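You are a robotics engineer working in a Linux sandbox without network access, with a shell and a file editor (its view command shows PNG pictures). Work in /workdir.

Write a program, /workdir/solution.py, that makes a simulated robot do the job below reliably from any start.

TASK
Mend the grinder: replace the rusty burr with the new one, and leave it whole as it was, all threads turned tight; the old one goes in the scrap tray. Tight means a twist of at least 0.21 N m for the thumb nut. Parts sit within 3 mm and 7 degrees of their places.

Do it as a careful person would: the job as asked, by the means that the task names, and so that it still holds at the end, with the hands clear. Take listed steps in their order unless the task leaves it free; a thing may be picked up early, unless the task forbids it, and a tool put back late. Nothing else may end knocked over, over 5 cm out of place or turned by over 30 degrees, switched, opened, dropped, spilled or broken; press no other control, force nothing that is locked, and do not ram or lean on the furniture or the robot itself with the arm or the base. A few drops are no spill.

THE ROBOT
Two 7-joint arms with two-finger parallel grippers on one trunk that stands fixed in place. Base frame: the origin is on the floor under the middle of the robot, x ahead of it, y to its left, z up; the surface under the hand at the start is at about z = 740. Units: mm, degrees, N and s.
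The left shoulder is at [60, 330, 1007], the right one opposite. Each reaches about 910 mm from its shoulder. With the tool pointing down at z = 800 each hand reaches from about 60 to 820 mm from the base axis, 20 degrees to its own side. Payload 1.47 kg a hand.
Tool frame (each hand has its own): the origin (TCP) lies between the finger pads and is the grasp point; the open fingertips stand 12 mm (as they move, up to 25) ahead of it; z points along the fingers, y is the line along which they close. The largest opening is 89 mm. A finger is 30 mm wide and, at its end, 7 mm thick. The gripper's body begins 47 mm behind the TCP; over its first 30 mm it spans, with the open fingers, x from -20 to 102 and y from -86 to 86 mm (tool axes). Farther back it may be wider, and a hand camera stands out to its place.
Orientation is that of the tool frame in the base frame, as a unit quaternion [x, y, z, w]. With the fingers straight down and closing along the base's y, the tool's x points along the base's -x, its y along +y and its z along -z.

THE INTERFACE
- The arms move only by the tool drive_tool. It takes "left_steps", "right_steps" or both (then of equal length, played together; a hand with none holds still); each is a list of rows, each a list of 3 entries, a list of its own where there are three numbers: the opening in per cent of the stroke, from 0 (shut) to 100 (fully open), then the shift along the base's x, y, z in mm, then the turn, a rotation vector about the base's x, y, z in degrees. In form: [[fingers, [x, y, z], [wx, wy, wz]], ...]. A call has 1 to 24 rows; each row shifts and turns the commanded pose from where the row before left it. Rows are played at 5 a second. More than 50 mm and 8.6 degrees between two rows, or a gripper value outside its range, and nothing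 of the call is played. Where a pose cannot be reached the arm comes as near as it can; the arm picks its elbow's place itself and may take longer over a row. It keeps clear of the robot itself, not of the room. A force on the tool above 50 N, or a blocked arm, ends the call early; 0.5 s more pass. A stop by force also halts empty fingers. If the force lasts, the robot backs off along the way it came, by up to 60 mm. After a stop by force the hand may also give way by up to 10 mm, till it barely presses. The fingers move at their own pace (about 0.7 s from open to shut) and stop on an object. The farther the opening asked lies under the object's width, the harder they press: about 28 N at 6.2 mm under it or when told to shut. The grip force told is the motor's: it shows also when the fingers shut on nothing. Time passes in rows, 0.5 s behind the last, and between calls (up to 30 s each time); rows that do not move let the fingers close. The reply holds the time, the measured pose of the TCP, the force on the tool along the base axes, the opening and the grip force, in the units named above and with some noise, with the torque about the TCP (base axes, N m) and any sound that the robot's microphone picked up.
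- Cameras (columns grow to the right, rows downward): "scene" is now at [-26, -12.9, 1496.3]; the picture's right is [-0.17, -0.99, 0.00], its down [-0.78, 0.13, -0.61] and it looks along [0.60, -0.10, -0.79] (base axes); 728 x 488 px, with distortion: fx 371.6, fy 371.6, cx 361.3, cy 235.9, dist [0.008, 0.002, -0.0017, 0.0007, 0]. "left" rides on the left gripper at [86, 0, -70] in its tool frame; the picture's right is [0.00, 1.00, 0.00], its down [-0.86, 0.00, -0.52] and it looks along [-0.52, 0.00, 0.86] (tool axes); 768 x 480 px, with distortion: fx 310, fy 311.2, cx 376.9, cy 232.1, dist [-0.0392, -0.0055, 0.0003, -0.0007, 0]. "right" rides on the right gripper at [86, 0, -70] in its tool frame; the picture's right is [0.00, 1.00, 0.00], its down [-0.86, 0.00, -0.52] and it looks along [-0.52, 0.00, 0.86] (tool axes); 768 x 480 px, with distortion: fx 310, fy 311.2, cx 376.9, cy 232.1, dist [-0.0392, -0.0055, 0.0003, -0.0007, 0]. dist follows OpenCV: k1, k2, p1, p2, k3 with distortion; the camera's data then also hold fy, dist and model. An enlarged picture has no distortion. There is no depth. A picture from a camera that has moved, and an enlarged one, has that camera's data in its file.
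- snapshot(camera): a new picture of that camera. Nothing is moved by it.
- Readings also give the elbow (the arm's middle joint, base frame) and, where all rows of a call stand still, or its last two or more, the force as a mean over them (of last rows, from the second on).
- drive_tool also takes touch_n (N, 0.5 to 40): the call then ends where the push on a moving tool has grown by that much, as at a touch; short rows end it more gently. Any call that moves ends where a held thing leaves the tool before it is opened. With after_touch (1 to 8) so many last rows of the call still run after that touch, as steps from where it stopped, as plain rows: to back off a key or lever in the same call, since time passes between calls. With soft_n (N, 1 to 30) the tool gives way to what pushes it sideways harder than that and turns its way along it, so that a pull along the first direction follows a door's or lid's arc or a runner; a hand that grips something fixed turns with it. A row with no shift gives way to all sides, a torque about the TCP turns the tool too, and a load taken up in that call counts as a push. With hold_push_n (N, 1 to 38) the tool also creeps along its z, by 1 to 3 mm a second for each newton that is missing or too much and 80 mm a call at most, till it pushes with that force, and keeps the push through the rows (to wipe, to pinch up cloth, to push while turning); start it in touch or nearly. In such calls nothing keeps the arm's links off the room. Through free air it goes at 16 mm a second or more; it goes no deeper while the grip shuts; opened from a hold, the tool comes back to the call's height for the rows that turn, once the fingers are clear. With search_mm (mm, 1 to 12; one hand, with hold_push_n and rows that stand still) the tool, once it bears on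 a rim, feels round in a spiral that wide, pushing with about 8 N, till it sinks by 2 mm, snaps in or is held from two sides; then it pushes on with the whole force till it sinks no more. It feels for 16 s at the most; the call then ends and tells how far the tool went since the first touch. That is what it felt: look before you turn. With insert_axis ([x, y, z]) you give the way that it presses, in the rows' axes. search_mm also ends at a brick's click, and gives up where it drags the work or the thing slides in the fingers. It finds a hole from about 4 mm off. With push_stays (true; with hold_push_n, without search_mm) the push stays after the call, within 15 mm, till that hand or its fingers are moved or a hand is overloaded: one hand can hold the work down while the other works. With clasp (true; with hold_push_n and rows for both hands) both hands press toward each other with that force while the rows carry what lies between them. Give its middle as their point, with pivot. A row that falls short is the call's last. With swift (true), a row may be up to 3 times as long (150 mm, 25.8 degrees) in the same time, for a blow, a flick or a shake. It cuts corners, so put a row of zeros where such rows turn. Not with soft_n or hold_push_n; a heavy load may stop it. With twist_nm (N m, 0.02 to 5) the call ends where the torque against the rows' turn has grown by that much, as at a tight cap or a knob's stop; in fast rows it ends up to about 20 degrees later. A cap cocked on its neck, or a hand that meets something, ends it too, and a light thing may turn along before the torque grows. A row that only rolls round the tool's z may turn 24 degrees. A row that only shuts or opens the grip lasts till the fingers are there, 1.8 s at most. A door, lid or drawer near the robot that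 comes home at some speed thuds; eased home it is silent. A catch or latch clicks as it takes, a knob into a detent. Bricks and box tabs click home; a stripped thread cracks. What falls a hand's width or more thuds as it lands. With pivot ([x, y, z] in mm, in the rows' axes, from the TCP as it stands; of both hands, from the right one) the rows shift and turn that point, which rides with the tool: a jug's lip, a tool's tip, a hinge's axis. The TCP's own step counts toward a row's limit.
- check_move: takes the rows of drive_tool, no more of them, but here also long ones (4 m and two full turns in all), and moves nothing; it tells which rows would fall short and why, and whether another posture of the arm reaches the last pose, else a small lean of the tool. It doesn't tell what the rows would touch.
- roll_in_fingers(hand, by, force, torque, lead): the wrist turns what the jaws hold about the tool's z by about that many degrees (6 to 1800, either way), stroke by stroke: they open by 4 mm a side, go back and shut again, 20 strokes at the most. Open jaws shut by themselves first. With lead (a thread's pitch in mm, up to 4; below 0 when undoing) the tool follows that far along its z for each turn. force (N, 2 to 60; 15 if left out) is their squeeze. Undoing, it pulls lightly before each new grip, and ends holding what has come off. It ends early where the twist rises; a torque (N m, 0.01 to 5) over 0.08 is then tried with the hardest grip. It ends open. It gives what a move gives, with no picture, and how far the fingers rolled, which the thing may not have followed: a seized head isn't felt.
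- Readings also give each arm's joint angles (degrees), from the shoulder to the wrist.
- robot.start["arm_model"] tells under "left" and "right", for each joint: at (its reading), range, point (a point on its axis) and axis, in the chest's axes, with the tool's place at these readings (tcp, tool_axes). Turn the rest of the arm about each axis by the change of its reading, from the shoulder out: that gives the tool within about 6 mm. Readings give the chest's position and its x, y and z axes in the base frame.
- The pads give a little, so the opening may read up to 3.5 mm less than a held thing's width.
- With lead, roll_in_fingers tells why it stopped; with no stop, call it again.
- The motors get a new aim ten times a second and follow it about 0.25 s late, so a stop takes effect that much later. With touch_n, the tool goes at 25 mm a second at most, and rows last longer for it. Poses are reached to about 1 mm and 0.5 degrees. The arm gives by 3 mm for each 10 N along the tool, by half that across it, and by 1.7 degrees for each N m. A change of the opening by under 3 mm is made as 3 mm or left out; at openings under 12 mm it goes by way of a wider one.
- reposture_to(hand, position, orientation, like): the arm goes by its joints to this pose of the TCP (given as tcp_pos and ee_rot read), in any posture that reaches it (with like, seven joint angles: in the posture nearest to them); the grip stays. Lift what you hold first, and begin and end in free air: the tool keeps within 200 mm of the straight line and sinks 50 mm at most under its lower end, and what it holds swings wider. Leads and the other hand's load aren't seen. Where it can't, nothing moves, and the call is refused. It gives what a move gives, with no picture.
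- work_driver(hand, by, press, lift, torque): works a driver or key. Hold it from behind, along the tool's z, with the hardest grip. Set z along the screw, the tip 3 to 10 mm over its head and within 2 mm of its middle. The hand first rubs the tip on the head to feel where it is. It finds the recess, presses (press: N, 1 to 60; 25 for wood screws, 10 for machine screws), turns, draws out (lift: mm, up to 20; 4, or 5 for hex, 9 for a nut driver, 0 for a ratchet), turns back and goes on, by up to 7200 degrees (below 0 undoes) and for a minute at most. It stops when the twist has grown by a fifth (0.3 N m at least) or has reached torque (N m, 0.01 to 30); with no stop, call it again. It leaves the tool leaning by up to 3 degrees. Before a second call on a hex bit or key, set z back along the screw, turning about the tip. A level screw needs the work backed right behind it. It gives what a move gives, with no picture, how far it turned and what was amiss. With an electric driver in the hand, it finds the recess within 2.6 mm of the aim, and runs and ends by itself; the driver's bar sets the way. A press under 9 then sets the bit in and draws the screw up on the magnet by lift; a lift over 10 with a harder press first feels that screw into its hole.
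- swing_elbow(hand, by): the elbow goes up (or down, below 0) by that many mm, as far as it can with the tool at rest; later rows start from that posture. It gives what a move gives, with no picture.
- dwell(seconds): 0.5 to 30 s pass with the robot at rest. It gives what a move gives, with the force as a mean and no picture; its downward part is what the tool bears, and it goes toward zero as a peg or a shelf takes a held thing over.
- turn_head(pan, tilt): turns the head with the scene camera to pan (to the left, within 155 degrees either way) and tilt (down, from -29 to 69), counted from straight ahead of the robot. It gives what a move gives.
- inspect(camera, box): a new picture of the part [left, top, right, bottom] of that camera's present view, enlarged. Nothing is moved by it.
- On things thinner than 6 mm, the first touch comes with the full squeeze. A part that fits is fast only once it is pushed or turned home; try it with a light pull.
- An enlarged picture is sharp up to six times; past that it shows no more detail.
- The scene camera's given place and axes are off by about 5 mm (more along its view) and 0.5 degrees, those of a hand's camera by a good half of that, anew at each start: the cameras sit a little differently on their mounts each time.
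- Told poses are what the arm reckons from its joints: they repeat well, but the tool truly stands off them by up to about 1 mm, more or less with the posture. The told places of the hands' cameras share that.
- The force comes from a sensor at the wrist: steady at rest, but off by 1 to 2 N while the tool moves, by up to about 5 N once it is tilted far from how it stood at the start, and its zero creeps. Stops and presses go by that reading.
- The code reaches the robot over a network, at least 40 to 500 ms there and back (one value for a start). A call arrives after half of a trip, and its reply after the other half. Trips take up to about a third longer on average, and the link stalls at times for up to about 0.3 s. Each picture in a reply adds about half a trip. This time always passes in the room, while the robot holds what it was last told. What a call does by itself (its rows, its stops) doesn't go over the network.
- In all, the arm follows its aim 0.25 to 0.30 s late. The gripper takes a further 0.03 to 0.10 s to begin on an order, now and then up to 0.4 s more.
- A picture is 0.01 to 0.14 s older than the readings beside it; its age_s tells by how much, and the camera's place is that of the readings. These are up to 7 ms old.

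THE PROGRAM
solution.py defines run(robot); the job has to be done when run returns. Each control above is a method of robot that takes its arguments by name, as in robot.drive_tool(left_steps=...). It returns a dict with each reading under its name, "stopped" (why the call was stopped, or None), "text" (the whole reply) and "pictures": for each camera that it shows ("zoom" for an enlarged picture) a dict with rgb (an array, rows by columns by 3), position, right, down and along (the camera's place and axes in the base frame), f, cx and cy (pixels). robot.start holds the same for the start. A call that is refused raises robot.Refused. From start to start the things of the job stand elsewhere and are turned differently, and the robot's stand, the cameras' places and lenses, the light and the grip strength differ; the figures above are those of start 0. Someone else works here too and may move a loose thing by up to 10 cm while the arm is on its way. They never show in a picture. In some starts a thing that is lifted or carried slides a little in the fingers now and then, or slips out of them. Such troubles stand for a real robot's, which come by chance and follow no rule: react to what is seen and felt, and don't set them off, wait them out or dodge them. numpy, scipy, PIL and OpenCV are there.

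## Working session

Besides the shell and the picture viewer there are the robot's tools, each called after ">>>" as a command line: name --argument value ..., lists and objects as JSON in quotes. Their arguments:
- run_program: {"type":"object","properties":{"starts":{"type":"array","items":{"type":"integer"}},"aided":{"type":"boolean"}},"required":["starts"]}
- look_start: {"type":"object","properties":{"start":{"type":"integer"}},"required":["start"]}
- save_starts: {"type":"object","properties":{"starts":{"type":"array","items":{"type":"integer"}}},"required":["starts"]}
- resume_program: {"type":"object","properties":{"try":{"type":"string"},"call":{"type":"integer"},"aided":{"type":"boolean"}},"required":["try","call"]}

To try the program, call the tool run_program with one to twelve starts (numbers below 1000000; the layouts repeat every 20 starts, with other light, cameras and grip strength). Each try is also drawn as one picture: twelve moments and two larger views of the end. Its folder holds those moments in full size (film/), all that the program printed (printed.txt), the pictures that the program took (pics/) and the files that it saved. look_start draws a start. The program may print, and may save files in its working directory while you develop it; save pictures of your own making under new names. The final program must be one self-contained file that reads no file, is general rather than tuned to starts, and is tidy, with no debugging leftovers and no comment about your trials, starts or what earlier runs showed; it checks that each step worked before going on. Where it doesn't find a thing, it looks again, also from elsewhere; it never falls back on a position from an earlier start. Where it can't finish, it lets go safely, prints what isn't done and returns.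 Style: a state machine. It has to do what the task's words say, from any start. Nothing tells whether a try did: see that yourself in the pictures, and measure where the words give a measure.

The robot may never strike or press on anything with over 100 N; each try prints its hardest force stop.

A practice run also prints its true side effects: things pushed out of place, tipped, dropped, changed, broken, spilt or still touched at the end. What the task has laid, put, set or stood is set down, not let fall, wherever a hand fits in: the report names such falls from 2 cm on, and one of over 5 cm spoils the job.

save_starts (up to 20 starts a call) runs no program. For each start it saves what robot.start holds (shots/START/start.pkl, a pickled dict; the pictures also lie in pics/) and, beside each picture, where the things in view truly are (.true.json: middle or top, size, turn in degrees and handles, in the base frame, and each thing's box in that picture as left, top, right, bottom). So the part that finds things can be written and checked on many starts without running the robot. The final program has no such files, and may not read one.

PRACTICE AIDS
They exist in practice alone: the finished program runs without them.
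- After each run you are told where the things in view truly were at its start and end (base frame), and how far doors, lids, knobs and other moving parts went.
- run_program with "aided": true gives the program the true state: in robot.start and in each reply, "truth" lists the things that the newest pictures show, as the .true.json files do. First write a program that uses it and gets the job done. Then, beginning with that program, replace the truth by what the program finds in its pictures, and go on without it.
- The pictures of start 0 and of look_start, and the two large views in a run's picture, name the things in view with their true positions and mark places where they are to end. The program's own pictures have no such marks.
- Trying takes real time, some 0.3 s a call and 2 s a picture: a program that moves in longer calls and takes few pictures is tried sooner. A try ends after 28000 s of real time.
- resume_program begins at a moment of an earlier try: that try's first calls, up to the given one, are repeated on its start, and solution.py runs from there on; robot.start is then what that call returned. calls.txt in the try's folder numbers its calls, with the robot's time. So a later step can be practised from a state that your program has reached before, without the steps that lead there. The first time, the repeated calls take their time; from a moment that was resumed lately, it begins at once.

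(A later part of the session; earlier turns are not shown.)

```bash
cd /workdir && cat src/d_arm.py src/e_plan.py src/f_world.py
```

```text
# ----------------------------------------------------------------------------- the robot

class Slipped(Exception):
    """The part has left the fingers."""


class Blocked(Exception):
    """An arm didn't get where it was sent."""


class Camera:
    """Takes enlarged pictures of places in the room."""

    def __init__(self, robot, name, mount, carrier=Pose):
        picture = robot.start["pictures"][name]
        self.robot, self.name, self.mount, self.carrier = robot, name, mount, carrier
        self.full = View(picture, mount)
        self.from_carrier = self.full.told @ carrier()

    def look(self, points, margin, screens):
        """A view that holds the points with a margin in mm round them."""
        self.full.told = self.from_carrier @ self.carrier().inverse()
        size = np.array(self.full.rgb.shape[1::-1])
        pixels = self.full.project(points).clip(0, size)
        span = np.ptp(pixels, axis=0) + 2 * margin * self.full.scale(np.mean(points, axis=0))
        half = size / 2 * np.clip((span / size).max(), 1 / 6, 1)
        middle = np.clip((pixels.min(0) + pixels.max(0)) / 2, half, size - half)
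        box = np.round(np.r_[middle - half, middle + half]).astype(int).tolist()
        return View(self.robot.inspect(camera=self.name, box=box)["pictures"]["zoom"], self.mount, screens)


class Arm:
    """One arm with its gripper and camera. Readings are shared between the arms."""

    def __init__(self, robot, readings, name, side):
        self.robot, self.readings, self.name, self.side = robot, readings, name, side
        self.shoulder = np.add(robot.start["arm_model"][name]["point"][1], readings["chest position"])
        self.rest = Pose((410, 400 * side, 1100), attitude(60 * side))
        self.aim, self.opening, self.loaded = self.pose, FULL_GAP, False
        self.camera = Camera(robot, name, Mount(3.5, 0.35), lambda: self.pose)

    def read(self, what):
        return np.array(self.readings[f"{self.name}_{what}"], float)

    @property
    def pose(self):
        return Pose(self.read("tcp_pos"), Rotation.from_quat(self.read("ee_rot")).as_matrix())

    @property
    def gap(self):
        return float(self.read("finger_gap"))

    @property
    def twisted(self):
        """Whether the elbow has crept so far round that the shoulder's joints may run out."""
        joints = self.read("joint angles")
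        return abs(joints[0]) > 120 or abs(joints[2]) > 65

    def spin(self, R):
        """The tool's turn about the vertical, within the wrist's range round its middle."""
        q = Rotation.from_matrix(R @ DOWN.T).as_quat()
        return wrap(np.degrees(2 * np.arctan2(q[..., 2], q[..., 3])) - 135 * self.side) + 135 * self.side

    def between(self, start, goal, least=2):
        """Poses from start to goal that turn the way round that the wrist can go, and skirt the shoulder."""
        spins = [self.spin(pose.R) for pose in (start, goal)]
        leans = [rotvec(pose.R @ attitude(spin).T) for pose, spin in zip((start, goal), spins)]
        way = np.linalg.norm(goal.t - start.t) + 2 * abs(spins[1] - spins[0]) + 3 * np.linalg.norm(leans[1] - leans[0])
        ends = [np.r_[pose.t, lean, spin] for pose, lean, spin in zip((start, goal), leans, spins)]
        poses = [Pose(v[:3], turn(v[3:6], 1) @ attitude(v[6])) for v in np.linspace(*ends, int(way / 8) + least)]
        room = min(ELBOW_ROOM, apart(start.t, self.shoulder), apart(goal.t, self.shoulder))
        return [pose.shifted(max(room - apart(pose.t, self.shoulder), 0) * bearing(heading(pose.t - self.shoulder)))
                for pose in poses]

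    def rows(self, poses, step, degrees):
        """The path through poses in even rows of at most step mm and so many degrees."""
        t, R = np.array([pose.t for pose in poses]), Rotation.from_matrix([pose.R for pose in poses])
        effort = np.maximum(np.linalg.norm(np.diff(t, axis=0), axis=1) / step,
                            np.degrees((R[1:] * R[:-1].inv()).magnitude()) / degrees)
        clock = np.r_[0, np.cumsum(effort + 1e-6)]
        ticks = np.linspace(0, clock[-1], max(int(np.ceil(clock[-1] - 0.01)), 1) + 1)
        t, R = np.array([np.interp(ticks, clock, column) for column in t.T]).T, Slerp(clock, R)(ticks)
        turns = (R[1:] * R[:-1].inv()).as_rotvec(degrees=True)
        percent = min(100.0, 100 * self.opening / FULL_GAP)
        return [[percent, shift.tolist(), w.tolist()] for shift, w in zip(np.diff(t, axis=0), turns)]

    def reaches(self, poses):
        """Whether the arm could go through these poses from where it is."""
        path = [p for a, b in zip([self.aim] + poses, poses) for p in self.between(a, b)]
        for step in (40, 80, 160, 320):
            rows = self.rows(path, step, min(step / 2, 90))
            if len(rows) <= 24:
                break
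        try:
            return "fall short" not in self.robot.check_move(**{f"{self.name}_steps": rows})["text"]
        except self.robot.Refused:
            return False

    def play(self, rows, **guards):
        """Plays rows; gives the reason why they were stopped, if they were."""
        stop = None
        while rows and not stop:
            reply = self.robot.drive_tool(**{f"{self.name}_steps": rows[:24]}, **guards)
            self.readings.update(reply)
            rows, stop = rows[24:], reply["stopped"]
            if self.loaded and (self.gap < 12 or "left the tool" in (stop or "")):
                self.aim, self.loaded = self.pose, False
                raise Slipped
        return stop

    def follow(self, poses, step=35.0, degrees=8.0, **guards):
        """Goes through the poses; tells whether one of the guards ended the move early."""
        stop = self.play(self.rows([self.aim] + poses, step, degrees), **guards)
        astray = not self.pose.near(poses[-1], 2.5, 2) and np.linalg.norm(self.read("ft_force")) < 3
        self.aim = self.pose if stop or astray else poses[-1]
        if (stop and not guards) or not (stop or self.pose.near(poses[-1], 15, 8)):
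            raise Blocked(f"the {self.name} arm was held up: {stop or 'out of reach'}")
        return bool(stop)

    def glide(self, goal, step=35.0, degrees=8.0, **guards):
        return self.follow(self.between(self.aim, goal)[1:], step, degrees, **guards)

    def rise(self, by, step=20.0, **guards):
        return self.glide(self.aim.shifted(by * Z), step, **guards)

    def settle(self, goal):
        """Goes to a pose near by and trims away what the arm misses it by."""
        self.glide(goal, 10, 4)
        for _ in range(2):
            if self.pose.near(goal, 0.8, 0.7):
                return
            self.aim = self.between(self.pose, goal, 4)[1]
            self.glide(goal, 0.5, 0.5)

    def untwist(self):
        """Goes by its joints to its place of rest, with the elbow over the line from shoulder to wrist."""
        self.readings.update(self.robot.reposture_to(
            hand=self.name, position=self.rest.t.tolist(), like=[0, -20, 0, 110, 0, 90, -120],
            orientation=Rotation.from_matrix(self.rest.R).as_quat().tolist()))
        self.aim = self.pose

    def relax(self):
        """Takes the push off what the tool bears on."""
        self.glide(Pose(at_height(self.aim.t, self.pose.t[2]), self.aim.R), 3)

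    def feel_for_hole(self, push):
        """Feels round with what bears on a rim until it sinks in, and pushes it home."""
        self.play(self.rows([self.aim] * 2, 1, 1), hold_push_n=push, search_mm=3, insert_axis=[0, 0, -1])
        self.aim = self.pose

    def open(self, gap):
        self.loaded = False
        self.opening = gap
        self.follow([self.aim])

    def grip(self, grasp):
        """Shuts the fingers; tells whether they hold something of the grasp's width."""
        self.open(0.0)
        self.loaded = -grasp.give < self.gap - grasp.width < 5
        return self.loaded
# ----------------------------------------------------------------------------- planning

class Terrain:
    """The heights of all that stands on the table, widened by a margin."""

    CELL = 2.0

    def __init__(self, level, things, margin):
        self.level = level
        self.grid = np.full(np.ceil(np.ptp(ROOM, axis=0) / self.CELL).astype(int), level, np.float32)
        for shape, pose in things:
            points = pose(shape.surface)
            np.maximum.at(self.grid, self.cells(points), points[:, 2].astype(np.float32))
        self.grid = cv2.dilate(self.grid, disc(round(margin / self.CELL)))

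    def cells(self, points):
        index = np.round((points[..., :2] - ROOM[0]) / self.CELL).astype(int)
        return tuple(np.moveaxis(index.clip(0, np.array(self.grid.shape) - 1), -1, 0))

    def room(self, points):
        """How far the points could sink before one of them touches."""
        return (points[..., 2] - self.grid[self.cells(points)]).min(-1)


def route(arm, goal, cloud, terrain, clearance, low):
    """Poses from over the tool to over the goal that keep a cloud of points clear of the terrain.

    A low route goes no higher than it has to, so that what slips has little way to fall.
    """
    poses = arm.between(arm.aim, goal)
    heights = np.array([pose.t[2] - terrain.room(pose(cloud)) + clearance for pose in poses])
    if not low:
        heights = np.maximum(heights, [pose.t[2] for pose in poses])
    way = 8.0 * np.arange(len(poses))
    heights = (heights - 1.5 * np.abs(way - way[:, None])).max(1)
    return [Pose(at_height(pose.t, z), pose.R) for pose, z in zip(poses, heights)]


def shortfall(t, R, level):
    """How much higher tool poses would have to be for the hand to clear a level."""
    return np.maximum(level + 1.6 - t[:, 2] - (R[:, 2] @ HAND_CORNERS.T).min(1), 0)


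def strain(arm, t, R):
    """How awkward tool poses are for an arm; infinite where they are out of the question."""
    along = R[:, :, 2]
    lean = np.degrees(np.arccos(np.clip(-along[:, 2], -1, 1)))
    spin = arm.spin(R) * arm.side
    wrist = t - WRIST_BACK * along - arm.shoulder
    reach = np.hypot((wrist * along).sum(1), np.linalg.norm(np.cross(wrist, along), axis=1) - WRIST_ASIDE)
    cost = ((lean / 35) ** 2 + ((spin - 70) / 150) ** 2 + (np.maximum(np.abs(spin - 135) - 120, 0) / 20) ** 2
            + reach / 400 + (np.maximum(reach - 565, 0) / 40) ** 2 + (np.maximum(260 - reach, 0) / 50) ** 2)
    roomy = np.hypot(wrist[:, 0], wrist[:, 1]) > np.interp(wrist[:, 2], (0, 300), (0.65 * ELBOW_ROOM, 0.92 * ELBOW_ROOM))
    return np.where((lean < 72) & (reach < ARM_LENGTH) & roomy, cost, np.inf)


def fingers_fit(part, pose, grasp):
    """Whether the fingers can come down round the part and close on its site alone."""
    points = grasp.tool.inverse()(part.shape.surface)
    up = (pose @ grasp.tool).R[2]
    coming = np.vstack([points - height * up for height in range(0, 70, 7)])
    return not (hand_shape(grasp.width + 5).holds(points, 1.0) or hand_shape(grasp.width + SLACK).holds(coming, 2.5))


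def hand_room(terrain, tool, width):
    """The room under the hand at a grasp, with the fingers shut or open."""
    return min(terrain.room(tool(hand_cloud(gap))) for gap in (width, width + SLACK))


Plan = namedtuple("Plan", "arm grasp goal")
HOVER, HEADROOM = 50, 105  # how high over a grasp the hand comes in, and how high it lifts at the shaft


def plans(source, goals, arms, grasps, level):
    """Ways to take a part from source to one of the (pose, cost) goals, the easiest first.

    Without a source the part is in the hand already. Where the fingers would meet the table
    first, the goal is raised by up to a few millimetres.
    """
    t, R = np.array([g.tool.t for g in grasps]), np.array([g.tool.R for g in grasps])
    options = [np.zeros((0, 5))]
    for a, arm in enumerate(arms):
        taking = np.array([g.cost for g in grasps])
        if source:
            taking += strain(arm, source(t), source.R @ R)
            taking[shortfall(source(t), source.R @ R, level) > 0] = np.inf
        usable = np.flatnonzero(np.isfinite(taking))
        if not len(usable):
            continue
        before = arm.spin(source.R @ R[usable] if source else arm.aim.R)
        for g, (goal, extra) in enumerate(goals):
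            there = goal(t[usable]), goal.R @ R[usable]
            lift = shortfall(*there, level)
            cost = taking[usable] + strain(arm, *there) + np.abs(arm.spin(there[1]) - before) / 200 + lift + extra
            options.append(np.column_stack(np.broadcast_arrays(cost, lift, a, g, usable))[np.isfinite(cost) & (lift < 6)])
    options = np.vstack(options)
    for _, lift, a, g, k in options[np.argsort(options[:, 0])]:
        yield Plan(arms[int(a)], grasps[int(k)], goals[int(g)][0].shifted(lift * Z))


def first_feasible(candidates, part, source, terrain, reaches):
    """The first of the plans for which the hand has room and the arm has reach."""
    can_take, refused = {}, []

    def in_reach(arm, tools):
        if any(arm is other and tools[-1].near(tool, 30, 20) for other, tool in refused):
            return False
        lifts = [HEADROOM if tool.t[2] > terrain.level + HEADROOM else HOVER for tool in tools]
        if reaches(arm, [tool.shifted(height * Z) for tool, lift in zip(tools, lifts) for height in (lift, 0, lift)]):
            return True
        refused.append((arm, tools[-1]))
        return False

    for arm, grasp, goal in candidates:
        taken = [source @ grasp.tool] if source else []
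        if source and id(grasp) not in can_take:
            can_take[id(grasp)] = hand_room(terrain, taken[0], grasp.width) > 1.5 and fingers_fit(part, source, grasp)
        if source and not can_take[id(grasp)]:
            continue
        if hand_room(terrain, goal @ grasp.tool, grasp.width) < (1 if source else -2):
            continue
        if (not source or in_reach(arm, taken)) and in_reach(arm, taken + [goal @ grasp.tool]):
            return Plan(arm, grasp, goal)
        if len(refused) > 40:
            break
    return None
# ----------------------------------------------------------------------------- the workbench

class Failed(Exception):
    """The job can't be finished."""


class Bench:
    """What is known of the table and of the things on it."""

    def __init__(self):
        self.level, self.outline = TABLE, None
        self.nut, self.crank, self.rusty, self.new = self.parts = make_parts()
        self.grinder = Thing("grinder", HOUSING, 90)
        self.tray = Thing("scrap tray", tray_shape(), 180, paint=is_red)
        self.leaflet = Thing("leaflet", leaflet_shape(), 360, paint=is_grey)
        self.crank_yaw = 0.0

    def standing(self, without=None):
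        """(shape, pose) of everything whose place is known."""
        things = (self.grinder, self.tray, self.leaflet, *self.parts)
        return [(thing.shape, thing.pose) for thing in things if thing.pose and thing is not without]

    def terrain(self, margin, without=None):
        return Terrain(self.level, self.standing(without), margin)

    def on_axis(self, height):
        return self.grinder.pose.t + height * Z

    def on_shaft(self, part):
        x, y, z = part.pose.t - self.grinder.pose.t
        return part.pose.tilt < 12 and np.hypot(x, y) < 4 and part.seat - 12 < z < STUD_TOP

    def seated(self, part):
        if not (part.pose and self.on_shaft(part)):
            return False
        turned = 0 if part is self.nut else abs(wrap(part.pose.yaw - self.crank_yaw, part.period))
        return abs(part.pose.t[2] - self.on_axis(part.seat)[2]) < 3 and part.pose.tilt < 6 and turned < 7

    def on_table(self, part):
        return bool(part.pose) and part.bottom < self.level + TRAY_FLOOR + 5

    def adrift(self, part):
        """Whether the part lies loose on the grinder."""
        return bool(part.pose) and not (self.on_table(part) or self.on_shaft(part))

    def in_tray(self, part):
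        return self.on_table(part) and np.all(np.abs(self.tray.pose.inverse()(part.middle)[:2]) < TRAY_INSIDE - 10)

    def may_lie(self, part, pose):
        """Whether a pose is over the table and clear of the other things."""
        points = pose(part.shape.sparse)
        sunk = self.terrain(0, without=part).room(points[:, None]) < -4
        return sunk.mean() < 0.2 and cv2.pointPolygonTest(self.outline, points.mean(0)[:2], False) > 0

    def seats(self, part):
        """The (pose, cost) goals in which the part sits on the shaft."""
        return [(upright(self.on_axis(part.seat), self.crank_yaw + yaw), 0) for yaw in range(0, 360, part.period)]

    def tray_places(self, part):
        middle = self.tray.pose.t + TRAY_FLOOR * Z
        return [(part.laid(turn(Z, yaw) @ rest, middle), 0.2 * rank)
                for rank, rest in enumerate(part.rests) for yaw in range(0, 360, 30)]

    def table_places(self, part, arms, count=4):
        """Goals on free spots near the grinder that both arms reach; the more upright the better."""
        terrain = self.terrain(4, without=part)
        free = cv2.distanceTransform((terrain.grid < self.level + 1).astype(np.uint8), cv2.DIST_L2, 5) * terrain.CELL
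        spots = np.array(list(product(*(np.arange(low, high, 20.0) for low, high in ROOM.T))))
        edge = np.array([cv2.pointPolygonTest(self.outline, tuple(spot), True) for spot in spots])
        reach = np.max([np.linalg.norm(spots - arm.shoulder[:2], axis=1) for arm in arms], axis=0)
        offset = spots - self.grinder.pose.t[:2]
        crowding = np.maximum(part.shape.radius + 70 - free[terrain.cells(spots)], 0) + np.maximum(130 - edge, 0)
        cost = np.linalg.norm(offset, axis=1) + 4 * np.maximum(reach - 660, 0) + 6 * crowding
        goals = []
        for _ in range(count):
            spot, least = at_height(spots[cost.argmin()], self.level), cost.min()
            cost[np.linalg.norm(spots - spot[:2], axis=1) < 90] = np.inf
            goals += [(part.laid(turn(Z, self.crank_yaw + yaw) @ rest, spot), least / 100 + Pose(R=rest).tilt / 4)
                      for rest in part.rests for yaw in range(0, 360, 30)]
        return goals
```

```bash
cd /workdir && sed -n 1,330p src/g_job.py
```

```text
# ----------------------------------------------------------------------------- the job

TIGHT, TWIST = 0.21, 0.31  # N m: what the thumb nut needs, and what it is given
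STROKE = 240  # degrees of one turn of the wrist at the nut


class Job:
    """The state machine. Each state is a method that returns the next one."""

    def __init__(self, robot):
        self.robot, self.bench = robot, Bench()
        readings = dict(robot.start)
        self.arms = [Arm(robot, readings, "left", 1), Arm(robot, readings, "right", -1)]
        self.head = Camera(robot, "scene", Mount(5, 0.5))
        self.part = self.errand = self.plan = self.hold = None
        self.bumps = []  # tool poses on the way to which the hand has met something
        self.tight, self.nut_stuck, self.idle_twist, self.moves = True, False, 0.0, 0

    def run(self):
        state, mishaps = self.survey, 0
        while state:
            try:
                state = state()
            except Slipped:
                print(f"The {self.part.name} slipped out of the fingers.")
                state = self.recover
            except (Blocked, self.robot.Refused) as trouble:
                print(f"Trouble: {trouble}")
                mishaps += 1
                state = self.back_off if mishaps < 6 else self.give_up
            except Failed as reason:
                print(f"Giving up: {reason}.")
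                state = self.give_up

    # ------------------------------------------------------------------ states: getting ready

    def survey(self):
        """Finds the grinder, the leaflet and the tray with the head's camera."""
        bench = self.bench
        for arm in self.arms:
            arm.glide(arm.rest)
            arm.untwist()
        view = self.head.look(polygon(400, bench.level, 12) + at_height(WORKPLACE, 0) + 50 * X, 0, [])
        bench.outline = Chart(self.head.look(ROOM_CORNERS, 0, []), bench.level).table_outline()
        for thing in (bench.grinder, bench.leaflet):
            thing.pose = self.sweep(thing, view)
            view.screens = bench.standing()
        self.sight_tray(view)
        if not bench.grinder.pose:
            raise Failed("the grinder was not found")
        return self.calibrate

    def calibrate(self):
        """Each hand's camera circles the grinder, which pins down both the grinder and the camera."""
        bench = self.bench
        rough = bench.grinder.pose
        for arm in sorted(self.arms, key=lambda arm: -apart(arm.shoulder, rough.t)):
            self.use(arm)
            views = self.circle_grinder()
            if not bench.crank.pose:
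                self.read_stack(views)
                self.refine_camera(views, rise=8)
                self.feel_height()
            self.refine_camera(views, rise=0.1)
        shift = bench.grinder.pose.t - rough.t
        self.head.mount.correction = Pose(-self.head.full.told.R @ shift)
        for thing in (bench.leaflet, bench.tray):
            thing.pose = thing.pose and thing.pose.shifted(shift)
        return self.choose

    def choose(self):
        """Picks the next step from where the parts are."""
        bench = self.bench
        nut, crank, rusty, new = bench.parts
        if not (bench.tray.pose or any(self.sight_tray(view) for view in self.outlooks())):
            raise Failed("the scrap tray was not found")
        if not bench.in_tray(rusty):
            todo = [(part, "table") for part in (nut, crank) if not bench.on_table(part)] + [(rusty, "tray")]
        else:
            todo = [(part, "shaft") for part in (new, crank) if not bench.seated(part)]
            todo += [] if bench.seated(nut) and self.tight else [(nut, "table" if self.nut_stuck else "shaft")]
        if bench.adrift(nut):
            todo = [(part, "table") for part in (crank, nut) if not bench.on_table(part)]
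        if not todo:
            return self.finish
        lost = [part for part in bench.parts if not part.pose]
        self.part, self.errand = (lost[0], None) if lost else todo[0]
        self.moves += 1
        if self.moves > 60:
            raise Failed("too many tries")
        return self.find if lost else self.take

    def find(self):
        """Looks for a part whose place isn't known: from here, from the head, then from all round."""
        part, bench = self.part, self.bench
        if part.lost_at is not None and apart(part.lost_at, bench.on_axis(0)) < HOPPER_RIM + 30 and self.search_hopper():
            return self.choose
        for anyhow in (False, True):
            tried = []
            for view in self.outlooks():
                for place in Chart(view, bench.level).strays(part.paint, bench.outline, 0.1 if anyhow else 0.3):
                    if all(apart(place, other) > 25 for other in tried):
                        tried.append(place)
                        if self.examine(at_height(place, bench.level), anyhow):
                            return self.choose
            if self.search_hopper() or self.examine(bench.tray.pose.t + TRAY_FLOOR * Z, anyhow):
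                return self.choose
        raise Failed(f"the {part.name} was not found")

    # ------------------------------------------------------------------ states: moving a part

    def take(self):
        """Comes down on the part, looking again on the way, and grips it."""
        part, bench = self.part, self.bench
        screwing = part is bench.nut and bench.on_shaft(part)
        self.plan = self.plan_for(self.errand, self.arms, part.grasps, self.source())
        arm, grasp = self.arm, self.plan.grasp
        self.travel((self.source() @ grasp.tool).shifted(HOVER * Z), grasp.width + SLACK)
        for height in (HOVER, 0):
            before = self.source()
            bumped = height == 0 and arm.glide(before @ grasp.tool, 5, 2, touch_n=6)
            seen = self.confirm()
            if bumped:
                self.bumps.append(before @ grasp.tool)
            if bumped or not seen or not self.source().near(before, 6 if height else 3, 10):
                arm.rise(60 - height)
                return self.choose
            tool = (self.source() @ grasp.tool).shifted(height * Z)
            if not arm.pose.near(tool, 1.2, 1.2):
                arm.glide(tool, 3, 3)
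        if screwing:
            return self.screw if self.errand == "shaft" else self.unscrew
        return self.lift if self.clasp() else self.recover

    def unscrew(self):
        """Turns the nut back stroke by stroke until a light pull lifts it off."""
        self.tight = self.nut_stuck = False
        for _ in range(24):
            if not self.regrip_nut(+1):
                return self.recover
            self.turn_nut(STROKE, 22)
            if not self.arm.rise(10, 1.2, touch_n=6):
                self.part.pose = self.arm.pose @ self.hold
                return self.lift
        raise Failed("the thumb nut doesn't come off")

    def lift(self):
        """Lifts the part straight up until it is free."""
        bench, arm = self.bench, self.arm
        free = bench.on_axis(STUD_TOP + 12)[2] if bench.on_shaft(self.part) else self.part.bottom + 30
        by = free - self.part.bottom
        if arm.rise(max(by, 1), 5, touch_n=18):
            arm.relax()
            self.let_go()
            return self.check
        return self.carry

    def carry(self):
        """Takes the held part to over its goal."""
        arm, bench = self.arm, self.bench
        if not self.measure_hold():
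            self.hold, self.errand = self.hold.shifted(20 * Z), "table"
        held = self.plan.grasp._replace(tool=self.hold.inverse())
        self.plan = self.plan_for(self.errand, [arm], [held], None)
        goal = self.plan.goal
        mounting = apart(goal.t, bench.on_axis(0)) < 1
        hover = STUD_TOP + 12 - self.part.seat if mounting else 30
        self.travel((goal @ held.tool).shifted(hover * Z))
        if mounting:
            return self.mount
        if self.errand == "tray" and apart(goal(self.part.shape.middle), bench.tray.pose.t) < 5 and self.tray_moved():
            return self.carry
        return self.set_down

    def set_down(self):
        """Lowers the part until it stands on the table or in the tray."""
        arm, tool = self.arm, self.plan.goal @ self.hold.inverse()
        if not arm.glide(tool.shifted(8 * Z), 5, touch_n=5):
            arm.glide(tool.shifted(-30 * Z), 1.6, touch_n=2.5)
        arm.relax()
        self.let_go()
        return self.check

    def mount(self):
        """Lines the held part up with the shaft and lets it down until it sits."""
        arm, part, bench = self.arm, self.part, self.bench
        above = (STUD_TOP + 5 - part.seat) * Z
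        pace, push, enough = (1.6, 4, 11) if part is bench.nut else (3, 10, 2.5)
        for twist in (0, 0, 3, -3):
            if not self.measure_hold(with_hopper=True):
                break
            seat = upright(bench.on_axis(part.seat), self.plan.goal.yaw + twist)
            tool = seat @ self.hold.inverse()
            if tool.tilt < 168:
                break
            arm.settle(tool.shifted(above))
            arm.glide(tool.shifted(-3 * Z), pace, touch_n=push)
            if arm.pose.t[2] - tool.t[2] > enough:
                arm.feel_for_hole(push)
            arm.relax()
            part.pose = arm.pose @ self.hold
            if arm.pose.t[2] - tool.t[2] < enough:
                if part is bench.nut:
                    self.move_grinder(at_height(part.pose.t, bench.level))
                    return self.screw
                self.let_go()
                return self.check
            arm.glide(at_level(arm.aim, tool.t[2] + above[2] + 7), 5, touch_n=25)
        self.errand = "table"
        return self.carry

    def screw(self):
        """Turns the nut on stroke by stroke until it meets the crank."""
        for _ in range(20):
            if not self.regrip_nut(-1):
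                return self.recover
            if self.turn_nut(-STROKE, 12, twist_nm=0.1):
                return self.tighten
        self.nut_stuck = True
        self.let_go()
        return self.check

    def tighten(self):
        """Turns the nut on in small steps until the twist is felt to be enough."""
        arm = self.arm
        if not self.regrip_nut(-1):
            return self.recover
        twists = [0.0, 0.0, 0.0]
        while len(twists) < 40 and np.mean(twists[-3:]) < TWIST:
            arm.glide(Pose(arm.aim.t, turn(Z, -2.5) @ arm.aim.R), degrees=1.3)
            twists.append(arm.read("torque")[2] - self.idle_twist)
        self.tight = np.mean(twists[-3:]) > TIGHT + 0.04
        self.let_go()
        if self.confirm():
            self.nut_stuck = not self.bench.seated(self.part)
        return self.choose

    def check(self):
        """Looks at where the part has come to rest."""
        self.confirm()
        return self.choose

    # ------------------------------------------------------------------ states: trouble and the end

    def recover(self):
        """After a slip or an empty grip: waits for the part to lie still, and backs away to look."""
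        arm = self.arm
        self.part.lose(arm.pose.t)
        arm.open(60)
        self.robot.dwell(seconds=3)
        arm.glide(at_level(arm.aim, max(arm.aim.t[2], self.bench.level + 200)), 20)
        return self.choose

    def back_off(self):
        """After an arm was held up: gets clear, and goes on with what it holds."""
        if self.arm.loaded:
            self.errand = "table"
            return self.lift
        with suppress(Blocked):
            self.arm.rise(100)
        with suppress(Blocked):
            self.travel(self.arm.rest)
        self.arm.untwist()
        return self.choose if self.bench.crank.pose or self.moves else self.survey

    def give_up(self):
        """Puts down what is held, if that can be done, and withdraws."""
        try:
            if self.arm.loaded:
                self.arm.glide(at_level(self.arm.aim, self.bench.level), 3, touch_n=3)
                self.let_go()
            self.travel(self.arm.rest)
        except (Slipped, Blocked, self.robot.Refused):
            print("The arm could not withdraw.")
        self.report()

    def finish(self):
        self.travel(self.arm.rest)
        self.report()

    def report(self):
        bench = self.bench
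        steps = {"the rusty burr in the scrap tray": bench.tray.pose and bench.in_tray(bench.rusty),
                 "the new burr on the shaft": bench.seated(bench.new),
                 "the crank on the shaft": bench.seated(bench.crank),
                 "the thumb nut on and tight": bench.seated(bench.nut) and self.tight}
        undone = [step for step, done in steps.items() if not done]
        print("Not done: " + ", ".join(undone) + "." if undone else "The grinder is mended.")

    # ------------------------------------------------------------------ moving

    def use(self, arm):
        """Changes hands; the idle one waits out of the way."""
        if arm is not self.arm or (arm.twisted and not arm.loaded):
            self.withdraw()
            self.arm = arm

    def withdraw(self):
        self.travel(self.arm.rest)
        self.arm.untwist()

    def travel(self, goal, gap=None):
        """Moves the working hand to a pose, up and over whatever is in the way."""
        arm, bench = self.arm, self.bench
        if arm.pose.near(goal, 2, 2):
            return
        if arm.loaded:
            cloud = np.vstack([hand_cloud(round(arm.gap)), self.hold(self.part.shape.surface)])
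            terrain, over, step = bench.terrain(16, without=self.part), 30, 22
        else:
            arm.opening = gap or 60
            cloud, terrain, over, step = hand_cloud(60), bench.terrain(24), 70, 35
        terrain.grid = np.maximum(terrain.grid, bench.level + over - 12)
        path = route(arm, goal, cloud, terrain, 12, low=arm.loaded)
        if path[0].t[2] > arm.aim.t[2] + 8:
            arm.glide(path[0], step)
        arm.follow(path[1:], step)
        if path[-1].t[2] > goal.t[2] + 0.5:
            arm.glide(goal, 12)

    def source(self):
        """The pose by which to take the part; on the shaft that is true to the shaft."""
        part, bench = self.part, self.bench
        if part is not bench.nut and bench.seated(part):
            return upright(bench.on_axis(part.seat), part.pose.yaw)
        if bench.on_shaft(part):
            return upright(at_height(bench.on_axis(0), part.pose.t[2]), part.pose.yaw)
        return part.pose
```

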